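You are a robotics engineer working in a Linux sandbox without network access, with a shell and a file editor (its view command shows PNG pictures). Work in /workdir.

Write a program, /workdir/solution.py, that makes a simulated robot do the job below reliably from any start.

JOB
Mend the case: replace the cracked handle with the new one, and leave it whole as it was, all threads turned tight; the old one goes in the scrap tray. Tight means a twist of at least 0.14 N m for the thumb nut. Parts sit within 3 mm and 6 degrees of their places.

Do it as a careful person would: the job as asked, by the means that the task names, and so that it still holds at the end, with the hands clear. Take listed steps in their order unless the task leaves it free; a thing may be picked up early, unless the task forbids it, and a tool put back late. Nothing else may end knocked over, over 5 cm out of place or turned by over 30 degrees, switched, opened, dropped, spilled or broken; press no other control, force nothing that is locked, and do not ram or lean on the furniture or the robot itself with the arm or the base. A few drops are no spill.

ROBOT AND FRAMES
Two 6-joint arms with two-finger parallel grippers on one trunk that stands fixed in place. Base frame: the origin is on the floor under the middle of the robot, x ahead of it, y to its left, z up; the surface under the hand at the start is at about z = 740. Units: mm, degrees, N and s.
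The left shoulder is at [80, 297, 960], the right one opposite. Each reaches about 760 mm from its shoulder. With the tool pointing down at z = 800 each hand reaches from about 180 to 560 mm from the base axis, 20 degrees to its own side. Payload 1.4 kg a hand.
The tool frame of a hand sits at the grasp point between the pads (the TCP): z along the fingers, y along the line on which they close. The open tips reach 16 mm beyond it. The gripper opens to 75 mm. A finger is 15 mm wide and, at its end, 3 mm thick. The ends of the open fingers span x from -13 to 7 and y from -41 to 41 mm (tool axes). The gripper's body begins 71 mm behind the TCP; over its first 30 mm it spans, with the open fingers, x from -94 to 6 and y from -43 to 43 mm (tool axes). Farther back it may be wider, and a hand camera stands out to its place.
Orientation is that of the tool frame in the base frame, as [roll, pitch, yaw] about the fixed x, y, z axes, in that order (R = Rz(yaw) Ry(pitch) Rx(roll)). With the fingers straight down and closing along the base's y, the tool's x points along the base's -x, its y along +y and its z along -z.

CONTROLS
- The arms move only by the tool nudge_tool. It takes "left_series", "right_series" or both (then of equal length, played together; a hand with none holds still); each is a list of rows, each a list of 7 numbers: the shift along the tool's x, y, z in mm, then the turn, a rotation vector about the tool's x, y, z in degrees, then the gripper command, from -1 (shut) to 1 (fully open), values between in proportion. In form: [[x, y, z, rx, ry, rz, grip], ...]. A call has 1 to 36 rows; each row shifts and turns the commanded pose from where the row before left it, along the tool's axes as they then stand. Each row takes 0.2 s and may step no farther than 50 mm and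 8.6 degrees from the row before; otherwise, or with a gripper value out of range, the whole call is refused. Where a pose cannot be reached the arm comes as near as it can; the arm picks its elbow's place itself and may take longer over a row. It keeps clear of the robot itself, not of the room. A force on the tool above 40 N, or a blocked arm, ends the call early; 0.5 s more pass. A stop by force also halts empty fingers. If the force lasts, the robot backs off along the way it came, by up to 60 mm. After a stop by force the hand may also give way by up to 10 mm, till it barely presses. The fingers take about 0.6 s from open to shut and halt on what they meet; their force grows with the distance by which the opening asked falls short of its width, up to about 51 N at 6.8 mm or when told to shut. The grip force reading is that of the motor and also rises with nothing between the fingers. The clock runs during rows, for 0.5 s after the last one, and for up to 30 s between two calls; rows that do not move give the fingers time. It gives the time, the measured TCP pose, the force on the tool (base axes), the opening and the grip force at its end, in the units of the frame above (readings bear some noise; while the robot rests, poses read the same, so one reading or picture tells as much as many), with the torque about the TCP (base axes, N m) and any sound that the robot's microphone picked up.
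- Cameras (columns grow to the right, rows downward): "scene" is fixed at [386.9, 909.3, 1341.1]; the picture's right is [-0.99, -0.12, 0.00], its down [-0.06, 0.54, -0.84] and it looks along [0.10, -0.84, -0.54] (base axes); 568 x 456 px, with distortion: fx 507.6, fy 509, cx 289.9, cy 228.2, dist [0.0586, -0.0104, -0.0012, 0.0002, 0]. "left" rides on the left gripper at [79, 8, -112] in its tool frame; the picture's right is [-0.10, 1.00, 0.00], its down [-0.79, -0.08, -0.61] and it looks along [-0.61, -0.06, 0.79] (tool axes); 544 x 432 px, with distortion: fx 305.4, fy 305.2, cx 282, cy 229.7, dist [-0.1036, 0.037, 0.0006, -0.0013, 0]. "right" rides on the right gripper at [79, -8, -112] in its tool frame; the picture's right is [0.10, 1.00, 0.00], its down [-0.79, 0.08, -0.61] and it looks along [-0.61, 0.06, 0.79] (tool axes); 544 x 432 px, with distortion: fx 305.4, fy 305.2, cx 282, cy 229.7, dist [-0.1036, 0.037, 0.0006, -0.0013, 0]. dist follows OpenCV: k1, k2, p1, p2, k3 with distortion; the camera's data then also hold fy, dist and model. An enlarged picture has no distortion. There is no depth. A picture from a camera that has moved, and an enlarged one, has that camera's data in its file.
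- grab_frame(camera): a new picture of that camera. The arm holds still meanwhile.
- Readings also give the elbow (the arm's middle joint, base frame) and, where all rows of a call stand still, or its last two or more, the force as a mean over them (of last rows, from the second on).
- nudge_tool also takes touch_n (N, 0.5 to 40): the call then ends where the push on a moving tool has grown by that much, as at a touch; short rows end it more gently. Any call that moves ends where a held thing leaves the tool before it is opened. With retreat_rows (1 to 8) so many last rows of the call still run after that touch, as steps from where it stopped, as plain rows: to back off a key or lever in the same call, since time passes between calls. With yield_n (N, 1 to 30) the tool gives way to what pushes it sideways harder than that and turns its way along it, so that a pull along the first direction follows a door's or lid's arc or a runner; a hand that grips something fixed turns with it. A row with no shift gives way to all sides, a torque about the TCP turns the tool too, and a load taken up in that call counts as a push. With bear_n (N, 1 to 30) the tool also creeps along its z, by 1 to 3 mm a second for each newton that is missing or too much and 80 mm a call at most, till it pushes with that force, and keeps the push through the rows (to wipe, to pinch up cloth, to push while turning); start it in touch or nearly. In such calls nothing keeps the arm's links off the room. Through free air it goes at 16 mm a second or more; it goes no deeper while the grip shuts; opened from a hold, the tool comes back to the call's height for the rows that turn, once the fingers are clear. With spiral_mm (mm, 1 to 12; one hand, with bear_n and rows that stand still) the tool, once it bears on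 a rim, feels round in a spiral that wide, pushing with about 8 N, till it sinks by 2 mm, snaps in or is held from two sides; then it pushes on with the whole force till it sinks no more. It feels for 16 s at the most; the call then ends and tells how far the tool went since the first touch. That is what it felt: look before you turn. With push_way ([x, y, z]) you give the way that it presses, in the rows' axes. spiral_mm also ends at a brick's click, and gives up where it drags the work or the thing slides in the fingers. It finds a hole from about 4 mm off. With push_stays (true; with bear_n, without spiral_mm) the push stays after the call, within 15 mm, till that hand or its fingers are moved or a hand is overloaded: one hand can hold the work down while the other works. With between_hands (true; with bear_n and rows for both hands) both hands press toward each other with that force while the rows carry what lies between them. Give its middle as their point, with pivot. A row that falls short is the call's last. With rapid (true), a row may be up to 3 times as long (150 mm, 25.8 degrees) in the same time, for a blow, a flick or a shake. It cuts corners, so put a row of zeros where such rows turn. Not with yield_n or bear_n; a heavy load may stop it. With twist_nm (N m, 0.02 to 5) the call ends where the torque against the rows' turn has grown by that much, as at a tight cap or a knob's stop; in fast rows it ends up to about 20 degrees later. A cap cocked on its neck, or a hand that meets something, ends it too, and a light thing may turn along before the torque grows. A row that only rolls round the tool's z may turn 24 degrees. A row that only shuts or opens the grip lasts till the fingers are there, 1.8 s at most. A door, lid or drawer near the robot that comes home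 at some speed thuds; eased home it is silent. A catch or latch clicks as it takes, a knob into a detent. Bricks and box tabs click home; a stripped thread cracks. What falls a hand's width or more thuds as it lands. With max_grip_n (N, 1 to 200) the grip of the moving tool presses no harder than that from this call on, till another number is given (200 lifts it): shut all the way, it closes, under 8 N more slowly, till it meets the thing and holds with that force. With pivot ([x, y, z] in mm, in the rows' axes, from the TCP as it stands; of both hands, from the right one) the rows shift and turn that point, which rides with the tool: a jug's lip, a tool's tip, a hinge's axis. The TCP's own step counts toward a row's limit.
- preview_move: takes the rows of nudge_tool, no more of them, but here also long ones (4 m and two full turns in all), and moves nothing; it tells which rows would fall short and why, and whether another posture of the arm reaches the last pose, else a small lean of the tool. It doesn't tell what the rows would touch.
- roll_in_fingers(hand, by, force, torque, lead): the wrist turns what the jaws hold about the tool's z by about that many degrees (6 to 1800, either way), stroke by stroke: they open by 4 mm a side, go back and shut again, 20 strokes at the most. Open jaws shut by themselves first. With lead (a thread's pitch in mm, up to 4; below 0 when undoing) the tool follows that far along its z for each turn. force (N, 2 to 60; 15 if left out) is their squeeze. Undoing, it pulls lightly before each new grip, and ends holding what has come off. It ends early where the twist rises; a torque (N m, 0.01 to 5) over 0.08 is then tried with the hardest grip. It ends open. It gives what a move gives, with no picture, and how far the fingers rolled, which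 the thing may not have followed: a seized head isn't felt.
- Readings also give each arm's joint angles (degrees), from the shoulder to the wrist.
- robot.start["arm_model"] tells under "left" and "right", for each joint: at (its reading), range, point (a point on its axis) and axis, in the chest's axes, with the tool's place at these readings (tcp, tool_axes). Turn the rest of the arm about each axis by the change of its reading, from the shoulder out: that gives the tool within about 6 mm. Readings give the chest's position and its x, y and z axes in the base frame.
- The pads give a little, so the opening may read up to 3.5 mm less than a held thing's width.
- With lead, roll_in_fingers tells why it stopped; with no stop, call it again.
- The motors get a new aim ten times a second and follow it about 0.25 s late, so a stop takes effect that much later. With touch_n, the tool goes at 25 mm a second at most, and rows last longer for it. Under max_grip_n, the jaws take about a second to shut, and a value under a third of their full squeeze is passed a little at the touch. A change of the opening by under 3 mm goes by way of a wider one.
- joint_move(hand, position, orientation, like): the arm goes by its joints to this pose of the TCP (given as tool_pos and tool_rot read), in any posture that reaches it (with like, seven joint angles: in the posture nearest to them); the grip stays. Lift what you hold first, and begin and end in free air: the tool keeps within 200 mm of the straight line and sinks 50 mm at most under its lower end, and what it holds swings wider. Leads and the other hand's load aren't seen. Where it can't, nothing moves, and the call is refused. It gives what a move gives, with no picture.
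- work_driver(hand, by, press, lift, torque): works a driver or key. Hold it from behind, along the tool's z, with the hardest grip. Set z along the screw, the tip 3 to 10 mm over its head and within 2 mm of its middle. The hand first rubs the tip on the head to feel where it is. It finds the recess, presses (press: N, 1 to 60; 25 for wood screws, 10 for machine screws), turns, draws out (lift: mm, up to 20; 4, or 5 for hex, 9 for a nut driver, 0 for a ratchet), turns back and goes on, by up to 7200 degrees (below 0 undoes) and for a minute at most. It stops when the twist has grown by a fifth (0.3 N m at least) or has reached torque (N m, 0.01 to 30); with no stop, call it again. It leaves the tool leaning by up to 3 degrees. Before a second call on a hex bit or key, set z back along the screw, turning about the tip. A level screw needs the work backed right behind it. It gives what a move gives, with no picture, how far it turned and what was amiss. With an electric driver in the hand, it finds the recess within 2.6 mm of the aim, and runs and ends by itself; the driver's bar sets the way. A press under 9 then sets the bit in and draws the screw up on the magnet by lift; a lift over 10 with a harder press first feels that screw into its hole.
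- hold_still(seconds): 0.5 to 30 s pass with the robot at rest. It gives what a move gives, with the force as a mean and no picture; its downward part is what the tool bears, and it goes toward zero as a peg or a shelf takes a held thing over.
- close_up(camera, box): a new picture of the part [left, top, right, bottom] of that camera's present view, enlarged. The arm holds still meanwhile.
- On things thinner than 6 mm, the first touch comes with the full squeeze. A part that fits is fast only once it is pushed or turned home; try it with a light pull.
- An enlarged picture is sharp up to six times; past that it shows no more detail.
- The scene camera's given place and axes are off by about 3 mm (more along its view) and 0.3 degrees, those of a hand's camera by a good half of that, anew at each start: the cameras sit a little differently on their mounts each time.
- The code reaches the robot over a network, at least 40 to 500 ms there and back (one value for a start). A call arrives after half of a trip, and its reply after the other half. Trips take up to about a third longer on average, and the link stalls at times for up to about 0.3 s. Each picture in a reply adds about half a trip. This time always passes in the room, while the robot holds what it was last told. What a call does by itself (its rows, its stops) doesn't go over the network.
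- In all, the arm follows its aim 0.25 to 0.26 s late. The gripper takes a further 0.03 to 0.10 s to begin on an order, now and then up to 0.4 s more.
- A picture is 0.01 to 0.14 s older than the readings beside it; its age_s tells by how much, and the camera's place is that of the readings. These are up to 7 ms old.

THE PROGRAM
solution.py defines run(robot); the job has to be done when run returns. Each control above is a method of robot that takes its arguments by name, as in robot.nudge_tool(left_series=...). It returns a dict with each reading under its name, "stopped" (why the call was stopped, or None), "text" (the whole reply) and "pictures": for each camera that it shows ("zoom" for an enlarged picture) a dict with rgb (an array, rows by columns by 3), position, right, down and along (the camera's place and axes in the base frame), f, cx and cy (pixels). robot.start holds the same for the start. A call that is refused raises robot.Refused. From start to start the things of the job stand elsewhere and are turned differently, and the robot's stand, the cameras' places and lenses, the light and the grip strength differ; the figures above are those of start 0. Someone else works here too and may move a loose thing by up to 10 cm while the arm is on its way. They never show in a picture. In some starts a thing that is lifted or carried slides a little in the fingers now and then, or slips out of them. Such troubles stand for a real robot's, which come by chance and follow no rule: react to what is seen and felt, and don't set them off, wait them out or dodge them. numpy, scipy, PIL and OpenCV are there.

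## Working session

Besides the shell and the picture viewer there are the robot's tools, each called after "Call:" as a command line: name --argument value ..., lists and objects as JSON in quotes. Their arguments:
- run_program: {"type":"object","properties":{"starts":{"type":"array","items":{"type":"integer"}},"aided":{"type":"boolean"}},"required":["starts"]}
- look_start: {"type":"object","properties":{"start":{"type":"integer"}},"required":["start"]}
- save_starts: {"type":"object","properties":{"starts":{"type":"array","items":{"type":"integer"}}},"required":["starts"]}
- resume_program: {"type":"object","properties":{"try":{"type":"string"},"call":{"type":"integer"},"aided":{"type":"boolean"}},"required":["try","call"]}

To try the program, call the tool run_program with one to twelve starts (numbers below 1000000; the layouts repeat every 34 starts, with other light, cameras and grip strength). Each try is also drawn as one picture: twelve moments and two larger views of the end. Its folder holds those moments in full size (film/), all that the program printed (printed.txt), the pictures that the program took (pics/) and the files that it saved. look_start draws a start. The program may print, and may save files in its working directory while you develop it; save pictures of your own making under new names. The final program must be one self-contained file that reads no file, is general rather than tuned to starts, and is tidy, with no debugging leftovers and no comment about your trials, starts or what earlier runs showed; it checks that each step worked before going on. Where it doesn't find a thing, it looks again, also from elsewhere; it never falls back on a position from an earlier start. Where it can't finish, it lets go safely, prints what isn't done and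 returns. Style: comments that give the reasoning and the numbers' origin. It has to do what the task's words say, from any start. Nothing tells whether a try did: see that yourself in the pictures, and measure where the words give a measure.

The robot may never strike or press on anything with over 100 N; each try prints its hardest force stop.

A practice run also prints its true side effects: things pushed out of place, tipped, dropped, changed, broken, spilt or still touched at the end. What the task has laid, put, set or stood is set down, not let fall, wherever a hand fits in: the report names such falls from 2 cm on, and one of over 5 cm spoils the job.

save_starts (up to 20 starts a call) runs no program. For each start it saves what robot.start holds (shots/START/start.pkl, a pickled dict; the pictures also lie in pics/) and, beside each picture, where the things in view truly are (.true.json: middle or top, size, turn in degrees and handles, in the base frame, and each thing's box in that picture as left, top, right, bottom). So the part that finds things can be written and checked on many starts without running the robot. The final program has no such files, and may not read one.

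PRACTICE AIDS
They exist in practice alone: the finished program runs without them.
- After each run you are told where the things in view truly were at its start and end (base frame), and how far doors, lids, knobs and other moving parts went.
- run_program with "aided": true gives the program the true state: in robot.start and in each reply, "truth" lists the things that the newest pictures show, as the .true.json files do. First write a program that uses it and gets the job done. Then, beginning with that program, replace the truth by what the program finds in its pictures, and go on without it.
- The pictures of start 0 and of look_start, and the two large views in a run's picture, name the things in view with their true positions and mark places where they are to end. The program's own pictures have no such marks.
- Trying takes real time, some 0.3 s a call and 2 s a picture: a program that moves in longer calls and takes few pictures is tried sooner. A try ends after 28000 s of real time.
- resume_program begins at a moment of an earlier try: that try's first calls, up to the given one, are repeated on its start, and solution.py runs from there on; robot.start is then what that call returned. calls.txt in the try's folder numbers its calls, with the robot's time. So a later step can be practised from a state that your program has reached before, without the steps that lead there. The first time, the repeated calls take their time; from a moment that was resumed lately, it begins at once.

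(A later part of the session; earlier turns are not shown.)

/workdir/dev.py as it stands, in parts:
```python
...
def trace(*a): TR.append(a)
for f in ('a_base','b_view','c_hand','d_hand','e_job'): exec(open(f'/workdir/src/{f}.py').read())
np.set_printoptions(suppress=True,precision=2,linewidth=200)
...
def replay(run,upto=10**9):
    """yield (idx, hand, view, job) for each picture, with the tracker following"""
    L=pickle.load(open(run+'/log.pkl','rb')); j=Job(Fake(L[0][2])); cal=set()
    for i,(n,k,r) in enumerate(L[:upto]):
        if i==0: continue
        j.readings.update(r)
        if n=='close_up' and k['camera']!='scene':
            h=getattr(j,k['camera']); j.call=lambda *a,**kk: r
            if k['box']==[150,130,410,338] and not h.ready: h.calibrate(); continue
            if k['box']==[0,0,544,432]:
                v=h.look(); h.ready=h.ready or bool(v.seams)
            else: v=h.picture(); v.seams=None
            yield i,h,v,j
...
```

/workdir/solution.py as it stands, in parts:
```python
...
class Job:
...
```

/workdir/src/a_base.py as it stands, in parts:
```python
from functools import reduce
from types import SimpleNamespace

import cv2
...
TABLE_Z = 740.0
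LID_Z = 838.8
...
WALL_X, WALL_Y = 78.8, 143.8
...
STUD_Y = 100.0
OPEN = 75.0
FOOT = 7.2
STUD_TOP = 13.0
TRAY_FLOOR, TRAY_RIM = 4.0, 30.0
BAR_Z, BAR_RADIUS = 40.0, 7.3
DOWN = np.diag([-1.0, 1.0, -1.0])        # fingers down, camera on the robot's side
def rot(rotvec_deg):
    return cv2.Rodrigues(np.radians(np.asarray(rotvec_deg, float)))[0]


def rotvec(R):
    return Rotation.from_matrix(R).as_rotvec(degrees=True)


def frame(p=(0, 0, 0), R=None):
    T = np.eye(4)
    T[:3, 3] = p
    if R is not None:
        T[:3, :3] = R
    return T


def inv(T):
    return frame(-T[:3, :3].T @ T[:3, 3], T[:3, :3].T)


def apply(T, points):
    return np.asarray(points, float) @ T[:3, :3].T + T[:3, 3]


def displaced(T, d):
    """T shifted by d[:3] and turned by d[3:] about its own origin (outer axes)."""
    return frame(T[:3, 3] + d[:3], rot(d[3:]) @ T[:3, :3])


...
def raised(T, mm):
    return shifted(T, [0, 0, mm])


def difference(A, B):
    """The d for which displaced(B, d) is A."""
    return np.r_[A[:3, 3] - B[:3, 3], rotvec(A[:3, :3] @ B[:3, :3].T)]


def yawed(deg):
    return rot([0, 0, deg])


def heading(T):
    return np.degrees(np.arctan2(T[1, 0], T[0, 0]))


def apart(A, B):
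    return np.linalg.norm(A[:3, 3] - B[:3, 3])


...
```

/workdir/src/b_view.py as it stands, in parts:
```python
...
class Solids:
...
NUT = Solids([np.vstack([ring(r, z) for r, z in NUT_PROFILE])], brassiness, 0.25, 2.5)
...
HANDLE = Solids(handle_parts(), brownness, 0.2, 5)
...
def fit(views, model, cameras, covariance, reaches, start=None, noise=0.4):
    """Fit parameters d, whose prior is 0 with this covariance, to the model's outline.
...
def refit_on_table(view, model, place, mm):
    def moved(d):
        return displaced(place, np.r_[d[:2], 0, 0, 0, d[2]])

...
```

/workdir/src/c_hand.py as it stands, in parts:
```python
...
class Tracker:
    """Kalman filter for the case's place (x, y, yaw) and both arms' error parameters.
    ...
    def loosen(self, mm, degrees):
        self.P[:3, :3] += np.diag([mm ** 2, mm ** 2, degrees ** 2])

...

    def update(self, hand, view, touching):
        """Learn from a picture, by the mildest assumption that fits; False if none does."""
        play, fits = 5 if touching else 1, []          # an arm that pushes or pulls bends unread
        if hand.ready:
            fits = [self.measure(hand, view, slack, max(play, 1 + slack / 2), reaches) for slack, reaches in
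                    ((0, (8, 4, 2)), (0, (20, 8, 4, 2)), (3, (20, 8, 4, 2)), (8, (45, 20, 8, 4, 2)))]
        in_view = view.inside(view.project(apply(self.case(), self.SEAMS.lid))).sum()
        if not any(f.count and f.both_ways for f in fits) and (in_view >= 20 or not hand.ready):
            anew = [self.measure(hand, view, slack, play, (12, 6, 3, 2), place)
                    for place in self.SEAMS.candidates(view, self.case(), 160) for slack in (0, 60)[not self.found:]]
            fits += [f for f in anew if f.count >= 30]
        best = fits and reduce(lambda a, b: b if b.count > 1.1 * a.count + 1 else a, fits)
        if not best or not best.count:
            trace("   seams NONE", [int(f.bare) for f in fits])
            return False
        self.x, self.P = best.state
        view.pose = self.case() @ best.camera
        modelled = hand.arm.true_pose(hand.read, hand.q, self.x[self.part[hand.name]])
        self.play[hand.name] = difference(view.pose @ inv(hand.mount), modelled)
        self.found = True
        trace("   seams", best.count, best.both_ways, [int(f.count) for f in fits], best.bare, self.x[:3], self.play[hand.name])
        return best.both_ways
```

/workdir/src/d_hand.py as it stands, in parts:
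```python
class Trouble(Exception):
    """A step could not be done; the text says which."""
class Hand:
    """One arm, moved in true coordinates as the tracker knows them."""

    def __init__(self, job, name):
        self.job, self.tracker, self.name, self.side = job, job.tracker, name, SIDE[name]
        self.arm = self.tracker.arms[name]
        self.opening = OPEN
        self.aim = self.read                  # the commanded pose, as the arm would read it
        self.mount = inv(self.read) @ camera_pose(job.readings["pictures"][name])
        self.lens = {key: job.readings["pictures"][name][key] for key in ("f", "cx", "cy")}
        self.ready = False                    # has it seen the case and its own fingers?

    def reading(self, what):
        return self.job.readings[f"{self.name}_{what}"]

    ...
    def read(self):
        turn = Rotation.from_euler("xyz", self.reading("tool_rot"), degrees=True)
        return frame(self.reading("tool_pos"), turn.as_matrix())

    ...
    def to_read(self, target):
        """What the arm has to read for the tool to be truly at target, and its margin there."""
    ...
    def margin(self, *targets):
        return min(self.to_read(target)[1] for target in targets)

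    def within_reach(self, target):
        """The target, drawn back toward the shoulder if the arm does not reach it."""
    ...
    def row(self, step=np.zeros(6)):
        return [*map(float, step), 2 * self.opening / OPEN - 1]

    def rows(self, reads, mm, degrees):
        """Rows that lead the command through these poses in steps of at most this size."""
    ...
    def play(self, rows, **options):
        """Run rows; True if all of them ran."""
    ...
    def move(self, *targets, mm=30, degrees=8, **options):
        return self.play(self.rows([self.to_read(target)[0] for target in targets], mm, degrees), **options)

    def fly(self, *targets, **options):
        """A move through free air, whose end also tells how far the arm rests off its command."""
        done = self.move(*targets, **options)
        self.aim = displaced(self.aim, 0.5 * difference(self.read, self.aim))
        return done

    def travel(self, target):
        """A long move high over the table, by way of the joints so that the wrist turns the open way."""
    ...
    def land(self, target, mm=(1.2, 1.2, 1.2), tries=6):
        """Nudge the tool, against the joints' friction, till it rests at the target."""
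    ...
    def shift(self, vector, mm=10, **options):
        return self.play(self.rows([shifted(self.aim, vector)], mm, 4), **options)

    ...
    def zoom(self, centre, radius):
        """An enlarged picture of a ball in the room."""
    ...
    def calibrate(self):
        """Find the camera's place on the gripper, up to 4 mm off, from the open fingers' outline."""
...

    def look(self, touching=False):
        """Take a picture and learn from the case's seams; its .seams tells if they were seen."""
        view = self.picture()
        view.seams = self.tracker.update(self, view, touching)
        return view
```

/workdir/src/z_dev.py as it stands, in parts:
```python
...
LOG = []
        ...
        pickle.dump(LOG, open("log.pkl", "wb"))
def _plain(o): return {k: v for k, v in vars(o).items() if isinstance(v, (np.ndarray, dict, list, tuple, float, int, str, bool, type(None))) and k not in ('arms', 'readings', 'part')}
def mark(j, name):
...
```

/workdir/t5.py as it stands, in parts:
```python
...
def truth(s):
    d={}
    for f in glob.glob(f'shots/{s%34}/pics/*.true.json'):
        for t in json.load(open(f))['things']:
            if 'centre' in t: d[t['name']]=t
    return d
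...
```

```bash
cd /workdir && cat > src/e_job.py <<'E'


# ---------------------------------------------------------------- the workbench

def leaning(yaw, tilt):
    """Fingers down, facing `yaw`, then tipped forward about the line on which they close."""
    return yawed(yaw) @ rot([0, -tilt, 0]) @ DOWN


class Bench:
    """The robot with its two hands, and the case as they see it."""

    def __init__(self, robot):
        self.robot, self.readings = robot, dict(robot.start)
        self.tracker = Tracker(robot.start)
        self.left, self.right = Hand(self, "left"), Hand(self, "right")

    def call(self, control, **arguments):
        reply = getattr(self.robot, control)(**arguments)
        self.readings.update(reply)
        return reply

    def on_case(self, x, y, z):
        return self.tracker.case() @ frame([x, y, z])

    def rise(self, hand):
        """Straight up, till the fingertips are well above a handle on the lid."""
        pose = hand.pose
        lack = LID_Z + 85 - pose[2, 3]
        if lack > 5:
            hand.fly(raised(pose, min(20, lack)), hand.within_reach(raised(pose, lack)))

    def park(self, hand):
        """Take a hand to its own side, clear of the other one."""
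        rest = frame([260, 300 * hand.side, 1000], DOWN)
        if apart(hand.pose, rest) > 30:
            self.rise(hand)
            hand.travel(rest)

    def go(self, hand, target):
        """Bring a hand to a pose above everything on the table, with the other one out of the way."""
        self.park(self.right if hand is self.left else self.left)
        self.rise(hand)
        hand.travel(hand.within_reach(target))

    def survey(self, hand):
        """Let a hand find the case and its own fingers, from as many places as it takes."""
        hand.opening = OPEN
        for x, y, z, tilt in ((335, 70, 1050, 20), (380, 0, 1020, 15), (350, 200, 1050, 20), (270, 50, 1030, 10)):
            self.go(hand, frame([x, y * hand.side, z], leaning(0, tilt)))
            hand.calibrated = hand.calibrated or hand.calibrate()
            if hand.calibrated and hand.look(search=True).seams:
                hand.ready = True
                return
        raise Trouble(f"the {hand.name} hand's camera did not find the case")

    def prepare(self, hand):
        if not hand.ready:
            self.survey(hand)

    def seek(self, hand, finder, around, what):
        """Find a thing on the table near `around`, from one place after another."""
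        self.prepare(hand)
        hand.opening = OPEN
        aside = [(0, 0), (-90, 0), (70, 0), (0, 110), (0, -110), (-150, 0)]
        guess = around
        while aside:
            # From here the camera sees from 210 mm before the point to 200 mm beyond it.
            point = guess[:2, 3] if guess is not around else around[:2, 3] + aside.pop(0)
            self.go(hand, frame([max(point[0] - 130, 190), point[1], 1030], DOWN))
            place, share = finder(hand.look(), frame([*point, TABLE_Z]))
            trace(">> seek", what, place[:3, 3], heading(place), share)
            if share > 0.7:
                return place
            guess = place if share > 0.25 and guess is around else around
        raise Trouble(f"the {what} was not found")
E
cat > src/f_nut.py <<'E'


# ---------------------------------------------------------------- the thumb nuts

def nut_grip(yaw, tilt):
    """The tool's pose for holding a nut, seen from the middle of the nut's underside."""
    # The nut's axis runs through the fingertips' edge (z 16), 7 mm from its lower corner,
    # and that corner stays 1.5 mm above the nut's underside.
    return frame([0, 0, 1.5 + 7 * np.sin(np.radians(tilt))], leaning(yaw, tilt)) @ frame([0, 0, -16])


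class Nut:
    """The work on one thumb nut.  Places are those of its underside, in the lid's frame."""
    GAP = 34.0                                # 7 mm clear of the nut on either side
    STEP = 13.0                               # degrees a row; the arm keeps to the arc at this pace
    THREAD = STUD_TOP - FOOT                  # the pitch is 1 mm, so also the number of turns

    def __init__(self, bench, side):
        self.bench, self.side = bench, side
        self.name = "left thumb nut" if side > 0 else "right thumb nut"
        self.stud = np.array([0, side * STUD_Y, 0])
        self.hand = self.tilt = self.low = self.high = self.held = self.place = None

    def plan(self):
        """Choose the hand, the tilt and the span of yaw that give the longest strokes."""
        bench, best = self.bench, (-np.inf,)
        for hand in (bench.left, bench.right):
            x, y = bench.on_case(*self.stud)[:2, 3] - hand.arm.points[0, :2]
            ahead = np.degrees(np.arctan2(y, x)) - heading(bench.tracker.case())
            for tilt in (10, 15, 20, 25, 30, 35):
                def reaches(yaw):
                    grip = nut_grip(yaw, tilt)
                    return hand.margin(*[bench.on_case(0, self.stud[1], z) @ grip for z in (FOOT, FOOT + 20)]) > 6

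                ends = [ahead + sense * 10 * len(list(takewhile(reaches, ahead + sense * np.arange(10, 101, 10))))
                        for sense in (-1, 1)]
                merit = ends[1] - ends[0] - 2 * tilt + 25 * (hand.side == self.side) - 40 * (tilt > 30)
                if merit > best[0] and ends[1] - ends[0] >= 40:
                    best = merit, hand, tilt, *ends
        if len(best) == 1:
            raise Trouble(f"the {self.name} is out of reach")
        self.hand, self.tilt, self.low, self.high = best[1:]
        trace(">> plan", self.name, self.hand.name, best[2:])

    @property
    def middle(self):
        return (self.low + self.high) / 2

    def tool(self, place, yaw):
        return self.bench.on_case(*place) @ nut_grip(yaw, self.tilt)

    def on_stud(self, height):
        return self.stud + [0, 0, height]

    def gripped(self):
        return 16 < self.hand.gap < 22        # 20 mm across, less what the pads give

    def in_fingers(self):
        """Where the held nut is now."""
        return apply(inv(self.bench.tracker.case()) @ self.hand.pose, self.held)

    def see(self, place, across, up):
        """Where an upright nut stands that is expected within so many mm of `place`, or None."""
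        case = self.bench.tracker.case()
        view = self.hand.zoom(apply(case, place + [0, 0, 7]), 22)
        d, _, found = fit([view], NUT, lambda d: [frame(-place - d) @ inv(case) @ view.pose],
                          np.diag([across, across, up]) ** 2.0, (30, 12, 4), noise=1.5)
        trace("   nut", place + d, d, len(found))
        return place + d if len(found) >= 9 else None

    def hover(self, place):
        """Choose the hand and bring it, open, above a place; anew if the case has been moved."""
        bench = self.bench
        for _ in range(4):
            planned = bench.tracker.case()
            self.plan()
            bench.prepare(self.hand)
            self.hand.opening = self.GAP
            bench.go(self.hand, self.tool([place[0], place[1], 75], self.middle))
            if not self.hand.look().seams:
                bench.survey(self.hand)
            elif apart(planned, bench.tracker.case()) < 20:
                return
        raise Trouble(f"no clear view of the case above the {self.name}")

    def straddle(self, place, yaw):
        """Bring the open fingers down round the nut at `place`; where it truly is, or None."""
        hand = self.hand
        for _ in range(3):
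            hand.fly(self.tool(place + [0, 0, 22], yaw))
            if not hand.look().seams:
                self.hover(place)
                hand = self.hand
                continue
            seen = self.see(place, 3, 3)
            if seen is None:
                return None
            hand.land(self.tool(seen + [0, 0, 20], yaw), mm=(2.5, 2.5, 4))
            hand.fly(self.tool(seen, yaw), mm=8)
            if self.settle(seen, yaw):
                return seen
        raise Trouble(f"the fingers did not get round the {self.name}")

    def settle(self, place, yaw):
        """With the open fingers round the nut: look, and set them right."""
        self.bench.tracker.loosen(0.3, 0.1)   # turning a nut may drag the case a little
        return self.hand.look().seams and self.hand.land(self.tool(place, yaw), mm=(2.5, 2.5, 2))

    def arc(self, start, end, height, climb=0.0, step=STEP, **options):
        """Set the grip, then swing round the stud from one yaw to another."""
        hand, count = self.hand, int(np.ceil(abs(end - start) / step))
        reads = [hand.to_read(self.tool(self.on_stud(height + climb * k), start + (end - start) * k))[0]
                 for k in np.arange(1, count + 1) / count]
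        return hand.play([hand.row()] + hand.rows(reads, 30, step + 0.5), rapid=step > 8, **options)

    def regrip(self, start, end, height):
        """Let go, swing back for the next stroke and set the fingers round the nut again; its height."""
        self.hand.opening = self.GAP
        if self.arc(start, end, height + 1.5) and self.settle(self.on_stud(height), end):
            return height
        return self.find_on_stud(height, end)

    def find_on_stud(self, height, yaw):
        self.hand.shift([0, 0, 20])
        place = self.straddle(self.on_stud(height), yaw)
        if place is None or np.linalg.norm(place[:2] - self.stud[:2]) > 4:
            raise Trouble(f"the {self.name} is not on its stud")
        return float(np.clip(place[2], FOOT, STUD_TOP))

    def comes_off(self, yaw):
        """Pull lightly (some 7 N) on the held nut and see whether it follows."""
        hand = self.hand
        self.held = inv(nut_grip(yaw, self.tilt))[:3, 3]
        hand.look(touching=True)
        start, aim = self.in_fingers()[2], hand.aim
        for pull in (14, 6):
            hand.shift([0, 0, pull], mm=7)
            hand.look(touching=True)
            rise = self.in_fingers()[2] - start
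            trace(">> pull", pull, rise, hand.gap)
            if not 2.5 < rise < 6:            # an engaged nut gives under 2 mm
                break
        if rise > 4.5 and self.gripped():
            return True
        hand.play(hand.rows([aim], 7, 4))
        return False

    def undo(self):
        """Turn the nut off its stud; it ends in the fingers."""
        self.hover(self.stud)
        height = self.find_on_stud(FOOT, self.low)
        for _ in range(int(12 * 360 / (self.high - self.low))):
            hand, climb = self.hand, (self.high - self.low) / 360
            hand.opening = 0
            turned = self.arc(self.low, self.high, height, climb, max_grip_n=200) and self.gripped()
            trace(">> undo", height, turned, hand.gap, truth(self.bench))
            if turned:
                height = min(height + climb, STUD_TOP)
                if height > STUD_TOP - 0.8 and self.comes_off(self.high):
                    return
                height = self.regrip(self.high, self.low, height)
            else:
                hand.grip(self.GAP)
                height = self.find_on_stud(height, self.low)
        raise Trouble(f"the {self.name} does not come off")

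    def measure_held(self, yaw):
        """See how the nut sits in the fingers; False if it is not there."""
        hand = self.hand
        hand.look()
        seen = self.see(self.in_fingers(), 2, 2) if self.gripped() else None
        if seen is not None:
            self.held = apply(inv(hand.pose) @ self.bench.tracker.case(), seen)
        return seen is not None

    def carrying(self, place, yaw):
        """The tool's pose that has the held nut at `place`."""
        R = self.tool(place, yaw)[:3, :3]
        return frame(self.bench.on_case(*place)[:3, 3] - R @ self.held, R)

    def set_aside(self):
        """Stand the held nut on the lid, between the handle's foot and the front seam."""
        hand, spot = self.hand, self.stud + [-42, 0, 0]
        count = int((self.high - self.middle) / 8) + 1
        hand.move(*[self.carrying(self.on_stud(STUD_TOP + 9), yaw)
                    for yaw in np.linspace(self.high, self.middle, count + 1)])
        hand.fly(self.carrying(spot + [0, 0, STUD_TOP + 8], self.middle), self.carrying(spot + [0, 0, 7], self.middle), mm=12)
        if self.measure_held(self.middle):
            hand.land(self.carrying(spot + [0, 0, 5], self.middle), mm=(3, 3, 2))
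            hand.shift([0, 0, -self.in_fingers()[2] - 4], mm=4)
            hand.shift([0, 0, 3])
        hand.grip(self.GAP)
        hand.shift([0, 0, 28])
        hand.look()
        self.place = self.see(spot, 4, 0.3)
        trace(">> parked", self.place, truth(self.bench))
        if self.place is None:
            raise Trouble(f"the {self.name} was lost")

    def pick_up(self):
        self.hover(self.place)
        for _ in range(3):
            place = self.straddle(self.place, self.middle)
            if place is None:
                raise Trouble(f"the {self.name} is not where it was put")
            hand = self.hand
            hand.land(self.tool(place * [1, 1, 0] + [0, 0, 0.5], self.middle), mm=(1.5, 1.5, 1.5))
            hand.grip(0, max_grip_n=200)
            self.held = apply(inv(hand.pose) @ self.bench.tracker.case(), place * [1, 1, 0])
            if self.gripped():
                return
            hand.grip(self.GAP)
        raise Trouble(f"the fingers did not get hold of the {self.name}")

    def start_thread(self):
        """Set the held nut on its stud and turn it on by a stroke; False if it was lost."""
        hand, above = self.hand, self.on_stud(STUD_TOP + 7)
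        hand.fly(self.carrying(np.r_[self.in_fingers()[:2], above[2] + 1], self.middle), self.carrying(above, self.middle), mm=12)
        yaw = self.middle
        for _ in range(6):
            count = int((self.high - yaw) / 8) + 1
            hand.fly(*[self.carrying(above, between) for between in np.linspace(yaw, self.high, count + 1)])
            if not self.measure_held(self.high):
                return False
            hand.land(self.carrying(self.on_stud(STUD_TOP + 4), self.high), mm=(0.9, 0.9, 2))
            trace(">> over", self.in_fingers(), truth(self.bench))
            # 6 mm of command past the stud's end press with about 3 N.
            hand.shift([0, 0, STUD_TOP - 6 - self.in_fingers()[2]], mm=4)
            count = int((self.high - self.low) / 8) + 1
            hand.move(*[self.carrying(self.on_stud(STUD_TOP - 6), between)
                        for between in np.linspace(self.high, self.low, count + 1)[1:]], twist_nm=0.15)
            hand.shift([0, 0, 6])
            held, yaw = self.held, self.low
            if not self.comes_off(self.low) and self.gripped():
                return True
            self.held = held
        raise Trouble(f"the {self.name} does not take its thread")

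    def screw_down(self):
        """Turn the started nut down stroke by stroke, and then tight."""
        climb = (self.low - self.high) / 360
        height, yaw = STUD_TOP + climb, self.low
        for _ in range(int(-12 / climb)):
            height = self.regrip(yaw, self.high, height)
            hand = self.hand
            hand.opening = 0
            done = self.arc(self.high, self.low, height, climb, twist_nm=0.2, max_grip_n=33)
            yaw = self.yaw()
            trace(">> screw", height, done, yaw, hand.gap, hand.reading("moment"), truth(self.bench))
            if self.gripped():
                height = max(height + (yaw - self.high) / 360, FOOT)
            if not done and self.gripped():
                height = self.regrip(yaw, self.middle + 20, height)
                seen, yaw = self.see(self.on_stud(height), 0.7, 2), self.middle + 20
                height = height if seen is None else max(seen[2], FOOT)
                if height < FOOT + 1.2 and self.tighten():
                    return
                yaw = self.yaw()
        raise Trouble(f"the {self.name} did not get tight")

    def yaw(self):
        closing = (inv(self.bench.tracker.case()) @ self.hand.pose)[:3, 1]
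        return np.degrees(np.arctan2(-closing[0], closing[1]))

    def tighten(self):
        """Turn on slowly with a grip that slips at about 0.35 N m; True if the nut held against it."""
        hand, twists = self.hand, []
        hand.grip(0, max_grip_n=33)
        before = hand.reading("moment")[2]
        for start in (20, 5, -10):
            self.arc(self.middle + start, self.middle + start - 15, FOOT, step=4)
            twists.append(hand.reading("moment")[2])
        trace(">> tighten", before, twists, hand.gap, truth(self.bench))
        return self.gripped() and np.median(twists) > 0.2

    def let_go(self):
        self.hand.grip(self.GAP)
        self.hand.shift([0, 0, 25])
E
cat > src/g_handle.py <<'E'


# ---------------------------------------------------------------- the handles

def bar_grip(flip, pitch, roll):
    """The tool's pose on the middle of a handle's bar, in the handle's frame."""
    return frame([0, 0, BAR_Z], yawed(flip) @ rot([roll, 0, 0]) @ leaning(0, pitch)) @ frame([4, 0, -2])


class Handle:
    """The carrying of one handle, upright, from where it stands to where it belongs."""
    GAP = 40.0
    CARRY_Z = LID_Z + 26                      # its feet then clear the studs and the nuts on the lid
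    # Corners of the fingers, the gripper's body and the camera, in the tool's frame.
    HULL = np.array([(x, s * y, z) for s in (1, -1) for x, y, z in (
        (7, 24, 16), (-13, 24, 16), (7, 27, -30), (-45, 27, -30), (7, 30, -55), (-70, 30, -55), (6, 43, -71),
        (-44, 43, -71), (-94, 43, -71), (-94, 43, -101), (100, 30, -95), (60, 30, -90))])
    GRIPS = sorted((np.hypot(pitch - 5, 1.3 * roll), flip, pitch, roll)
                   for flip in (0, 180) for pitch in range(-25, 46, 5) for roll in range(-35, 36, 5))

    def __init__(self, bench, name):
        self.bench, self.name = bench, name
        self.hand = self.grip = self.turn = None

    def clear(self, tool):
        """Whether the gripper keeps 6 mm off the table, the tray's rim and the case with its nuts."""
        points = apply(tool, self.HULL)
        x, y, z = apply(inv(self.bench.tracker.case()), points).T
        in_case = (np.abs(x) < WALL_X + 12) & (np.abs(y) < WALL_Y + 8) & (z < 20)
        return not in_case.any() and points[2:, 2].min() > TABLE_Z + TRAY_FLOOR + 10

    def route(self, start, goal):
        """The handle's poses on its way: up, across while it turns, and down."""
        first, last = (raised(T, self.CARRY_Z - T[2, 3]) for T in (start, goal))
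        d = difference(last, first)
        return [start] + [displaced(first, d * k) for k in (0, 0.25, 0.5, 0.75, 1)] + [goal]

    def plan(self, start, goal):
        """Choose the hand and the most upright grip that reach all the way."""
        for _, flip, pitch, roll in self.GRIPS:
            grip = bar_grip(flip, pitch, roll)
            for hand in (self.bench.left, self.bench.right):
                if not self.clear(start @ grip) or hand.margin(start @ grip) < 6:
                    continue
                for turn in (frame(), frame(R=yawed(180))):
                    route = [T @ grip for T in self.route(start, goal @ turn)]
                    if self.clear(route[-1]) and all(hand.margin(T) > 5 for T in route[::-1]):
                        self.hand, self.grip, self.turn = hand, grip, turn
                        trace(">> plan", self.name, hand.name, flip, pitch, roll)
                        return
        raise Trouble(f"no hand can carry the {self.name} to its place")

    def gripped(self):
        return 9 < self.hand.gap < 24

    def pick_up(self, start, goal):
        """Take the handle, which stands at about `start`, by its bar; where it stood."""
        bench = self.bench
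        for _ in range(4):
            self.plan(start, goal)
            hand, planned = self.hand, start
            bench.prepare(hand)
            hand.opening = self.GAP
            bench.go(hand, raised(start @ self.grip, max(60, LID_Z + 45 - start[2, 3])))
            for height in (45, 0):
                start, share = refit_on_table(hand.look(), HANDLE, start, 5)
                trace(">> refit", start[:3, 3], heading(start), share)
                hand.fly(raised(start @ self.grip, height), mm=20)
            hand.land(start @ self.grip, mm=(2, 2, 2))
            hand.grip(0, max_grip_n=200)
            trace(">> took", hand.gap, truth(bench, "handle"))
            if self.gripped():
                self.grip = inv(start) @ hand.pose
                return start
        raise Trouble(f"the fingers did not get hold of the {self.name}")

    def pose(self):
        return self.hand.pose @ inv(self.grip)

    def measure_held(self):
        """See how the handle hangs in the fingers."""
        hand = self.hand
        view = hand.look()
        bar = frame([0, 0, BAR_Z])

        def handle(d):
            return self.pose() @ bar @ frame(d[:3], rot(d[3:])) @ inv(bar)

        d, after, found = fit([view], HANDLE, lambda d: [inv(handle(d)) @ view.pose],
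                              np.diag([3, 2, 2, 4, 3, 2]) ** 2.0, (20, 10, 4, 3), noise=0.8)
        trace(">> held", d, np.sqrt(np.diag(after)), len(found), handle(d)[:3, 3], rotvec(handle(d)[:3, :3]), truth(self.bench, "handle"))
        self.grip = inv(handle(d)) @ hand.pose

    def carry(self, start, goal):
        hand = self.hand
        route = self.route(start, goal @ self.turn)
        hand.move(route[1] @ self.grip, mm=12)
        hand.fly(*[T @ self.grip for T in route[2:-1]], mm=25, degrees=6)
        trace(">> carried", hand.gap, truth(self.bench, "handle"))

    def set_down(self, goal):
        hand, goal = self.hand, goal @ self.turn
        hand.fly(raised(goal, 40) @ self.grip, mm=20)
        self.measure_held()
        hand.fly(raised(goal, 8) @ self.grip, mm=15)
        hand.move(raised(goal, -6) @ self.grip, mm=5)
        trace(">> down", self.pose()[:3, 3], truth(self.bench, "handle"))
        hand.shift([0, 0, 4])
        hand.grip(self.GAP)
        hand.shift([0, 0, 40], mm=15)
E
python - <<'E'
s=open('/workdir/src/a_base.py').read()
s=s.replace("from functools import reduce\n","from functools import reduce\nfrom itertools import takewhile\n")
open('/workdir/src/a_base.py','w').write(s)
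s=open('/workdir/src/d_hand.py').read()
s=s.replace("self.ready = False                    # has it seen the case and its own fingers?","self.calibrated = self.ready = False  # has it seen its own fingers, and the case?")
s=s.replace("def look(self, touching=False):","def look(self, touching=False, search=False):").replace("update(self, view, touching)","update(self, view, touching, search)")
s=s.replace("self.job","self.bench").replace("job, name","bench, name").replace("= job, job.tracker","= bench, bench.tracker").replace("job.readings","bench.readings")
open('/workdir/src/d_hand.py','w').write(s)
s=open('/workdir/src/c_hand.py').read()
s=s.replace("view, touching):","view, touching, search):").replace("(in_view >= 20 or not hand.ready)","(in_view >= 20 or search)")
open('/workdir/src/c_hand.py','w').write(s)
s=open('/workdir/src/z_dev.py').read()
a=s.index('def _plain')
s=s[:a]+'''def truth(b, *names):
    names = names or ('nut',)
    return [(t['name'][:2], t['centre'], t['yaw'], t['tilt']) for t in b.readings.get('truth', []) if any(n in t['name'] for n in names) and 'centre' in t]
def _plain(o): return {k: (('hand', v.name) if isinstance(v, Hand) else v) for k, v in vars(o).items() if isinstance(v, (Hand, np.ndarray, np.generic, dict, list, tuple, float, int, str, bool, type(None))) and k not in ('arms', 'readings', 'part', 'left', 'right')}
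def mark(b, name, *more):
    trace('== mark', name, 'call', len(LOG) - 1)
    pickle.dump([_plain(o) for o in (b, b.tracker, b.left, b.right) + more], open(f'state_{name}.pkl', 'wb'))
def restore(b, run, name, *more):
    for o, d in zip((b, b.tracker, b.left, b.right) + more, pickle.load(open(f'/workdir/runs/{run}/state_{name}.pkl', 'rb'))):
        vars(o).update({k: getattr(b, v[1]) if isinstance(v, tuple) and v[:1] == ('hand',) else v for k, v in d.items()})
'''
open('/workdir/src/z_dev.py','w').write(s)
s=open('/workdir/dev.py').read()
s=s.replace("'e_job')","'e_job','f_nut','g_handle')").replace("Job(","Bench(").replace("v=h.look();","v=h.look(search=not h.ready);")
open('/workdir/dev.py','w').write(s)
E
cat > mk.sh <<'E'
cd /workdir; cat src/a_base.py src/b_view.py src/c_hand.py src/d_hand.py src/e_job.py src/f_nut.py src/g_handle.py exp.py src/z_dev.py > solution.py; python -m pyflakes solution.py 2>/dev/null; python -c "compile(open('solution.py').read(),'s','exec')"
E
cat > exp.py <<'E'

def run(robot):
    b = Bench(robot); nuts = [Nut(b, 1), Nut(b, -1)]
    b.survey(b.left)
    for nut in nuts:
        nut.undo(); nut.set_aside()
    mark(b, 'undone', *nuts)
    seat = lambda: b.tracker.case() @ frame(R=yawed(90))
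    tray = raised(b.seek(b.right, find_tray, b.on_case(-50, -245, TABLE_Z - LID_Z), "scrap tray"), TRAY_FLOOR)
    old = Handle(b, "cracked handle")
    start = old.pick_up(seat(), tray); old.carry(start, tray); old.set_down(tray)
    start = b.seek(b.left, find_new_handle, b.on_case(-30, 240, TABLE_Z - LID_Z), "new handle")
    new = Handle(b, "new handle")
    start = new.pick_up(start, seat()); new.carry(start, seat()); new.measure_held()
    mark(b, 'over', *nuts, new)
    h = new.hand; goal = lambda z: raised(seat() @ new.turn, z) @ new.grip
    h.fly(goal(19), mm=6); new.measure_held(); h.land(goal(17), mm=(.7, .7, 2)); h.look()
    rel = lambda: difference(new.pose(), seat() @ new.turn)
    trace('>> above', rel(), truth(b, 'handle'))
    h.shift([0, 0, -rel()[2] - 3], mm=3); h.look(touching=True); trace('>> pressed', rel(), truth(b, 'handle'))
E
sh mk.sh; grep -n "job" solution.py | head
```

```text
(no output)
```

Call:
run_program --starts '[2,14,0,8]' --aided true

```text
start 2: the program crashed; ended at 148 s after 83 calls; force stops 0; side effects: none; picture: runs/012_start2/film.png
truly, at the start (base frame, mm): handle middle [432.0, 291.0, 765.0], turned 4.0 degrees; thumb nut middle [415.0, 100.0, 853.0], turned -90.0 degrees; thumb nut middle [415.0, -100.0, 853.0], turned -90.0 degrees; cracked handle middle [415.0, 0.0, 865.0], turned -90.0 degrees; scrap tray top [365.0, -245.0, 744.0], turned -90.0 degrees; scrap tray middle [365.0, -245.0, 755.0], turned -90.0 degrees; case middle [413.0, 0.0, 796.0], turned -90.0 degrees; leather ring middle [305.0, -440.0, 746.0], turned -90.0 degrees; leather ring middle [385.0, -440.0, 746.0], turned -90.0 degrees; steel washer middle [465.0, -432.0, 744.0], turned -90.0 degrees; leaflet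 middle [676.0, -93.0, 873.0], turned -104.0 degrees; rubber end cap middle [290.0, -525.0, 759.0], turned -90.0 degrees; leather ring middle [370.0, -515.0, 746.0], turned -90.0 degrees; plug stand middle [290.0, -525.0, 748.0], turned -90.0 degrees
truly, at the end (base frame, mm): handle middle [432.0, 291.0, 765.0], turned 4.0 degrees; thumb nut middle [408.0, 102.0, 859.0], turned -154.0 degrees; thumb nut middle [414.0, -98.0, 853.0], turned -88.0 degrees; cracked handle middle [411.0, 2.0, 865.0], turned -88.0 degrees; scrap tray top [365.0, -245.0, 744.0], turned -90.0 degrees; case middle [409.0, 2.0, 796.0], turned -88.0 degrees; scrap tray middle [365.0, -245.0, 755.0], turned -90.0 degrees; leather ring middle [305.0, -440.0, 746.0], turned -90.0 degrees; leather ring middle [385.0, -440.0, 746.0], turned -90.0 degrees; rubber end cap middle [290.0, -525.0, 759.0], turned -90.0 degrees; plug stand middle [290.0, -525.0, 748.0], turned -90.0 degrees; leather ring middle [370.0, -515.0, 746.0], turned -90.0 degrees; leaflet middle [676.0, -93.0, 873.0], turned -104.0 degrees; maul head middle [460.0, -515.0, 770.0], turned -90.0 degrees; maul core middle [415.0, -660.0, 850.0], turned -90.0 degrees
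Traceback (most recent call last):
  File "solution.py", line 1194, in run
    try: _run(Spy(robot))
         ~~~~^^^^^^^^^^^^
  File "solution.py", line 1150, in run
    nut.undo(); nut.set_aside()
                ~~~~~~~~~~~~~^^
  File "solution.py", line 954, in set_aside
    raise Trouble(f"the {self.name} was lost")
<run_path>.Trouble: the left thumb nut was lost

start 14: the program crashed; ended at 354 s after 237 calls; force stops 0; side effects: none; picture: runs/012_start14/film.png
truly, at the start (base frame, mm): handle middle [517.0, 345.0, 765.0], turned 139.0 degrees; thumb nut middle [515.0, 200.0, 853.0], turned -90.0 degrees; thumb nut middle [515.0, 0.0, 853.0], turned -90.0 degrees; cracked handle middle [515.0, 100.0, 865.0], turned -90.0 degrees; scrap tray top [465.0, -145.0, 744.0], turned -90.0 degrees; scrap tray middle [465.0, -145.0, 755.0], turned -90.0 degrees; case middle [513.0, 100.0, 796.0], turned -90.0 degrees; leather ring middle [405.0, -340.0, 746.0], turned -90.0 degrees; leather ring middle [485.0, -340.0, 746.0], turned -90.0 degrees
truly, at the end (base frame, mm): handle middle [517.0, 345.0, 765.0], turned 139.0 degrees; thumb nut middle [474.0, 199.0, 847.0], turned -174.0 degrees; thumb nut middle [475.0, -1.0, 847.0], turned -44.0 degrees; cracked handle middle [516.0, 101.0, 865.0], turned -90.0 degrees; scrap tray top [465.0, -145.0, 744.0], turned -90.0 degrees; case middle [514.0, 100.0, 796.0], turned -90.0 degrees; scrap tray middle [465.0, -145.0, 755.0], turned -90.0 degrees; leather ring middle [405.0, -340.0, 746.0], turned -90.0 degrees; rubber end cap middle [390.0, -425.0, 759.0], turned -90.0 degrees; plug stand middle [390.0, -425.0, 748.0], turned -90.0 degrees; leather ring middle [485.0, -340.0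, 746.0], turned -90.0 degrees
Traceback (most recent call last):
  File "solution.py", line 1194, in run
    try: _run(Spy(robot))
         ~~~~^^^^^^^^^^^^
  File "solution.py", line 1153, in run
    tray = raised(b.seek(b.right, find_tray, b.on_case(-50, -245, TABLE_Z - LID_Z), "scrap tray"), TRAY_FLOOR)
                  ~~~~~~^^^^^^^^^^^^^^^^^^^^^^^^^^^^^^^^^^^^^^^^^^^^^^^^^^^^^^^^^^^^^^^^^^^^^^^^^
  File "solution.py", line 756, in seek
    raise Trouble(f"the {what} was not found")
<run_path>.Trouble: the scrap tray was not found

start 0: the program ran to its end; ended at 385 s after 264 calls; force stops 0; side effects: case grip is still touched; picture: runs/012_start0/film.png
truly, at the start (base frame, mm): handle middle [548.0, 412.0, 765.0], turned 152.0 degrees; thumb nut middle [515.0, 250.0, 853.0], turned -90.0 degrees; thumb nut middle [515.0, 50.0, 853.0], turned -90.0 degrees; cracked handle middle [515.0, 150.0, 865.0], turned -90.0 degrees; scrap tray top [465.0, -95.0, 744.0], turned -90.0 degrees; case middle [513.0, 150.0, 796.0], turned -90.0 degrees; scrap tray middle [465.0, -95.0, 755.0], turned -90.0 degrees; leather ring middle [405.0, -290.0, 746.0], turned -90.0 degrees; leather ring middle [485.0, -290.0, 746.0], turned -90.0 degrees; rubber end cap middle [390.0, -375.0, 759.0], turned -90.0 degrees; plug stand middle [390.0, -375.0, 748.0], turned -90.0 degrees
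truly, at the end (base frame, mm): handle middle [514.0, 149.0, 866.0], turned 90.0 degrees; thumb nut middle [472.0, 252.0, 847.0], turned -159.0 degrees; thumb nut middle [471.0, 47.0, 847.0], turned -103.0 degrees; cracked handle middle [463.0, -97.0, 769.0], turned -1.0 degrees; scrap tray top [465.0, -95.0, 744.0], turned -90.0 degrees; case middle [513.0, 150.0, 796.0], turned -90.0 degrees; leaflet middle [768.0, 74.0, 873.0], turned -101.0 degrees; rubber end cap middle [390.0, -375.0, 759.0], turned -90.0 degrees; scrap tray middle [465.0, -95.0, 755.0], turned -90.0 degrees; leather ring middle [405.0, -290.0, 746.0], turned -90.0 degrees; plug stand middle [390.0, -375.0, 748.0], turned -90.0 degrees; leather ring middle [470.0, -365.0, 746.0], turned -90.0 degrees; leather ring middle [485.0, -290.0, 746.0], turned -90.0 degrees; maul core middle [515.0, -510.0, 850.0], turned -90.0 degrees; maul head middle [560.0, -365.0, 770.0], turned -90.0 degrees; steel washer middle [565.0, -282.0, 744.0], turned -90.0 degrees

start 8: the program ran to its end; ended at 365 s after 203 calls; force stops 0; side effects: case grip is still touched; picture: runs/012_start8/film.png
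truly, at the start (base frame, mm): handle middle [452.0, 229.0, 765.0], turned -164.0 degrees; thumb nut middle [465.0, 50.0, 853.0], turned -90.0 degrees; thumb nut middle [465.0, -150.0, 853.0], turned -90.0 degrees; cracked handle middle [465.0, -50.0, 865.0], turned -90.0 degrees; scrap tray top [415.0, -295.0, 744.0], turned -90.0 degrees; case middle [464.0, -50.0, 796.0], turned -90.0 degrees; scrap tray middle [415.0, -295.0, 755.0], turned -90.0 degrees; leather ring middle [355.0, -490.0, 746.0], turned -90.0 degrees; leather ring middle [435.0, -490.0, 746.0], turned -90.0 degrees
truly, at the end (base frame, mm): handle middle [465.0, -53.0, 877.0], turned 90.0 degrees; thumb nut middle [424.0, 51.0, 847.0], turned -160.0 degrees; thumb nut middle [423.0, -151.0, 847.0], turned -152.0 degrees; cracked handle middle [415.0, -300.0, 769.0], turned 178.0 degrees; scrap tray top [415.0, -295.0, 744.0], turned -90.0 degrees; case middle [463.0, -50.0, 796.0], turned -90.0 degrees; leaflet middle [737.0, -132.0, 873.0], turned -91.0 degrees; scrap tray middle [415.0, -295.0, 755.0], turned -90.0 degrees; leather ring middle [355.0, -490.0, 746.0], turned -90.0 degrees; leather ring middle [435.0, -490.0, 746.0], turned -90.0 degrees; rubber end cap middle [340.0, -575.0, 759.0], turned -90.0 degrees; plug stand middle [340.0, -575.0, 748.0], turned -90.0 degrees; steel washer middle [515.0, -482.0, 744.0], turned -90.0 degrees; leather ring middle [420.0, -565.0, 746.0], turned -90.0 degrees; maul head middle [510.0, -565.0, 770.0], turned -90.0 degrees
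```

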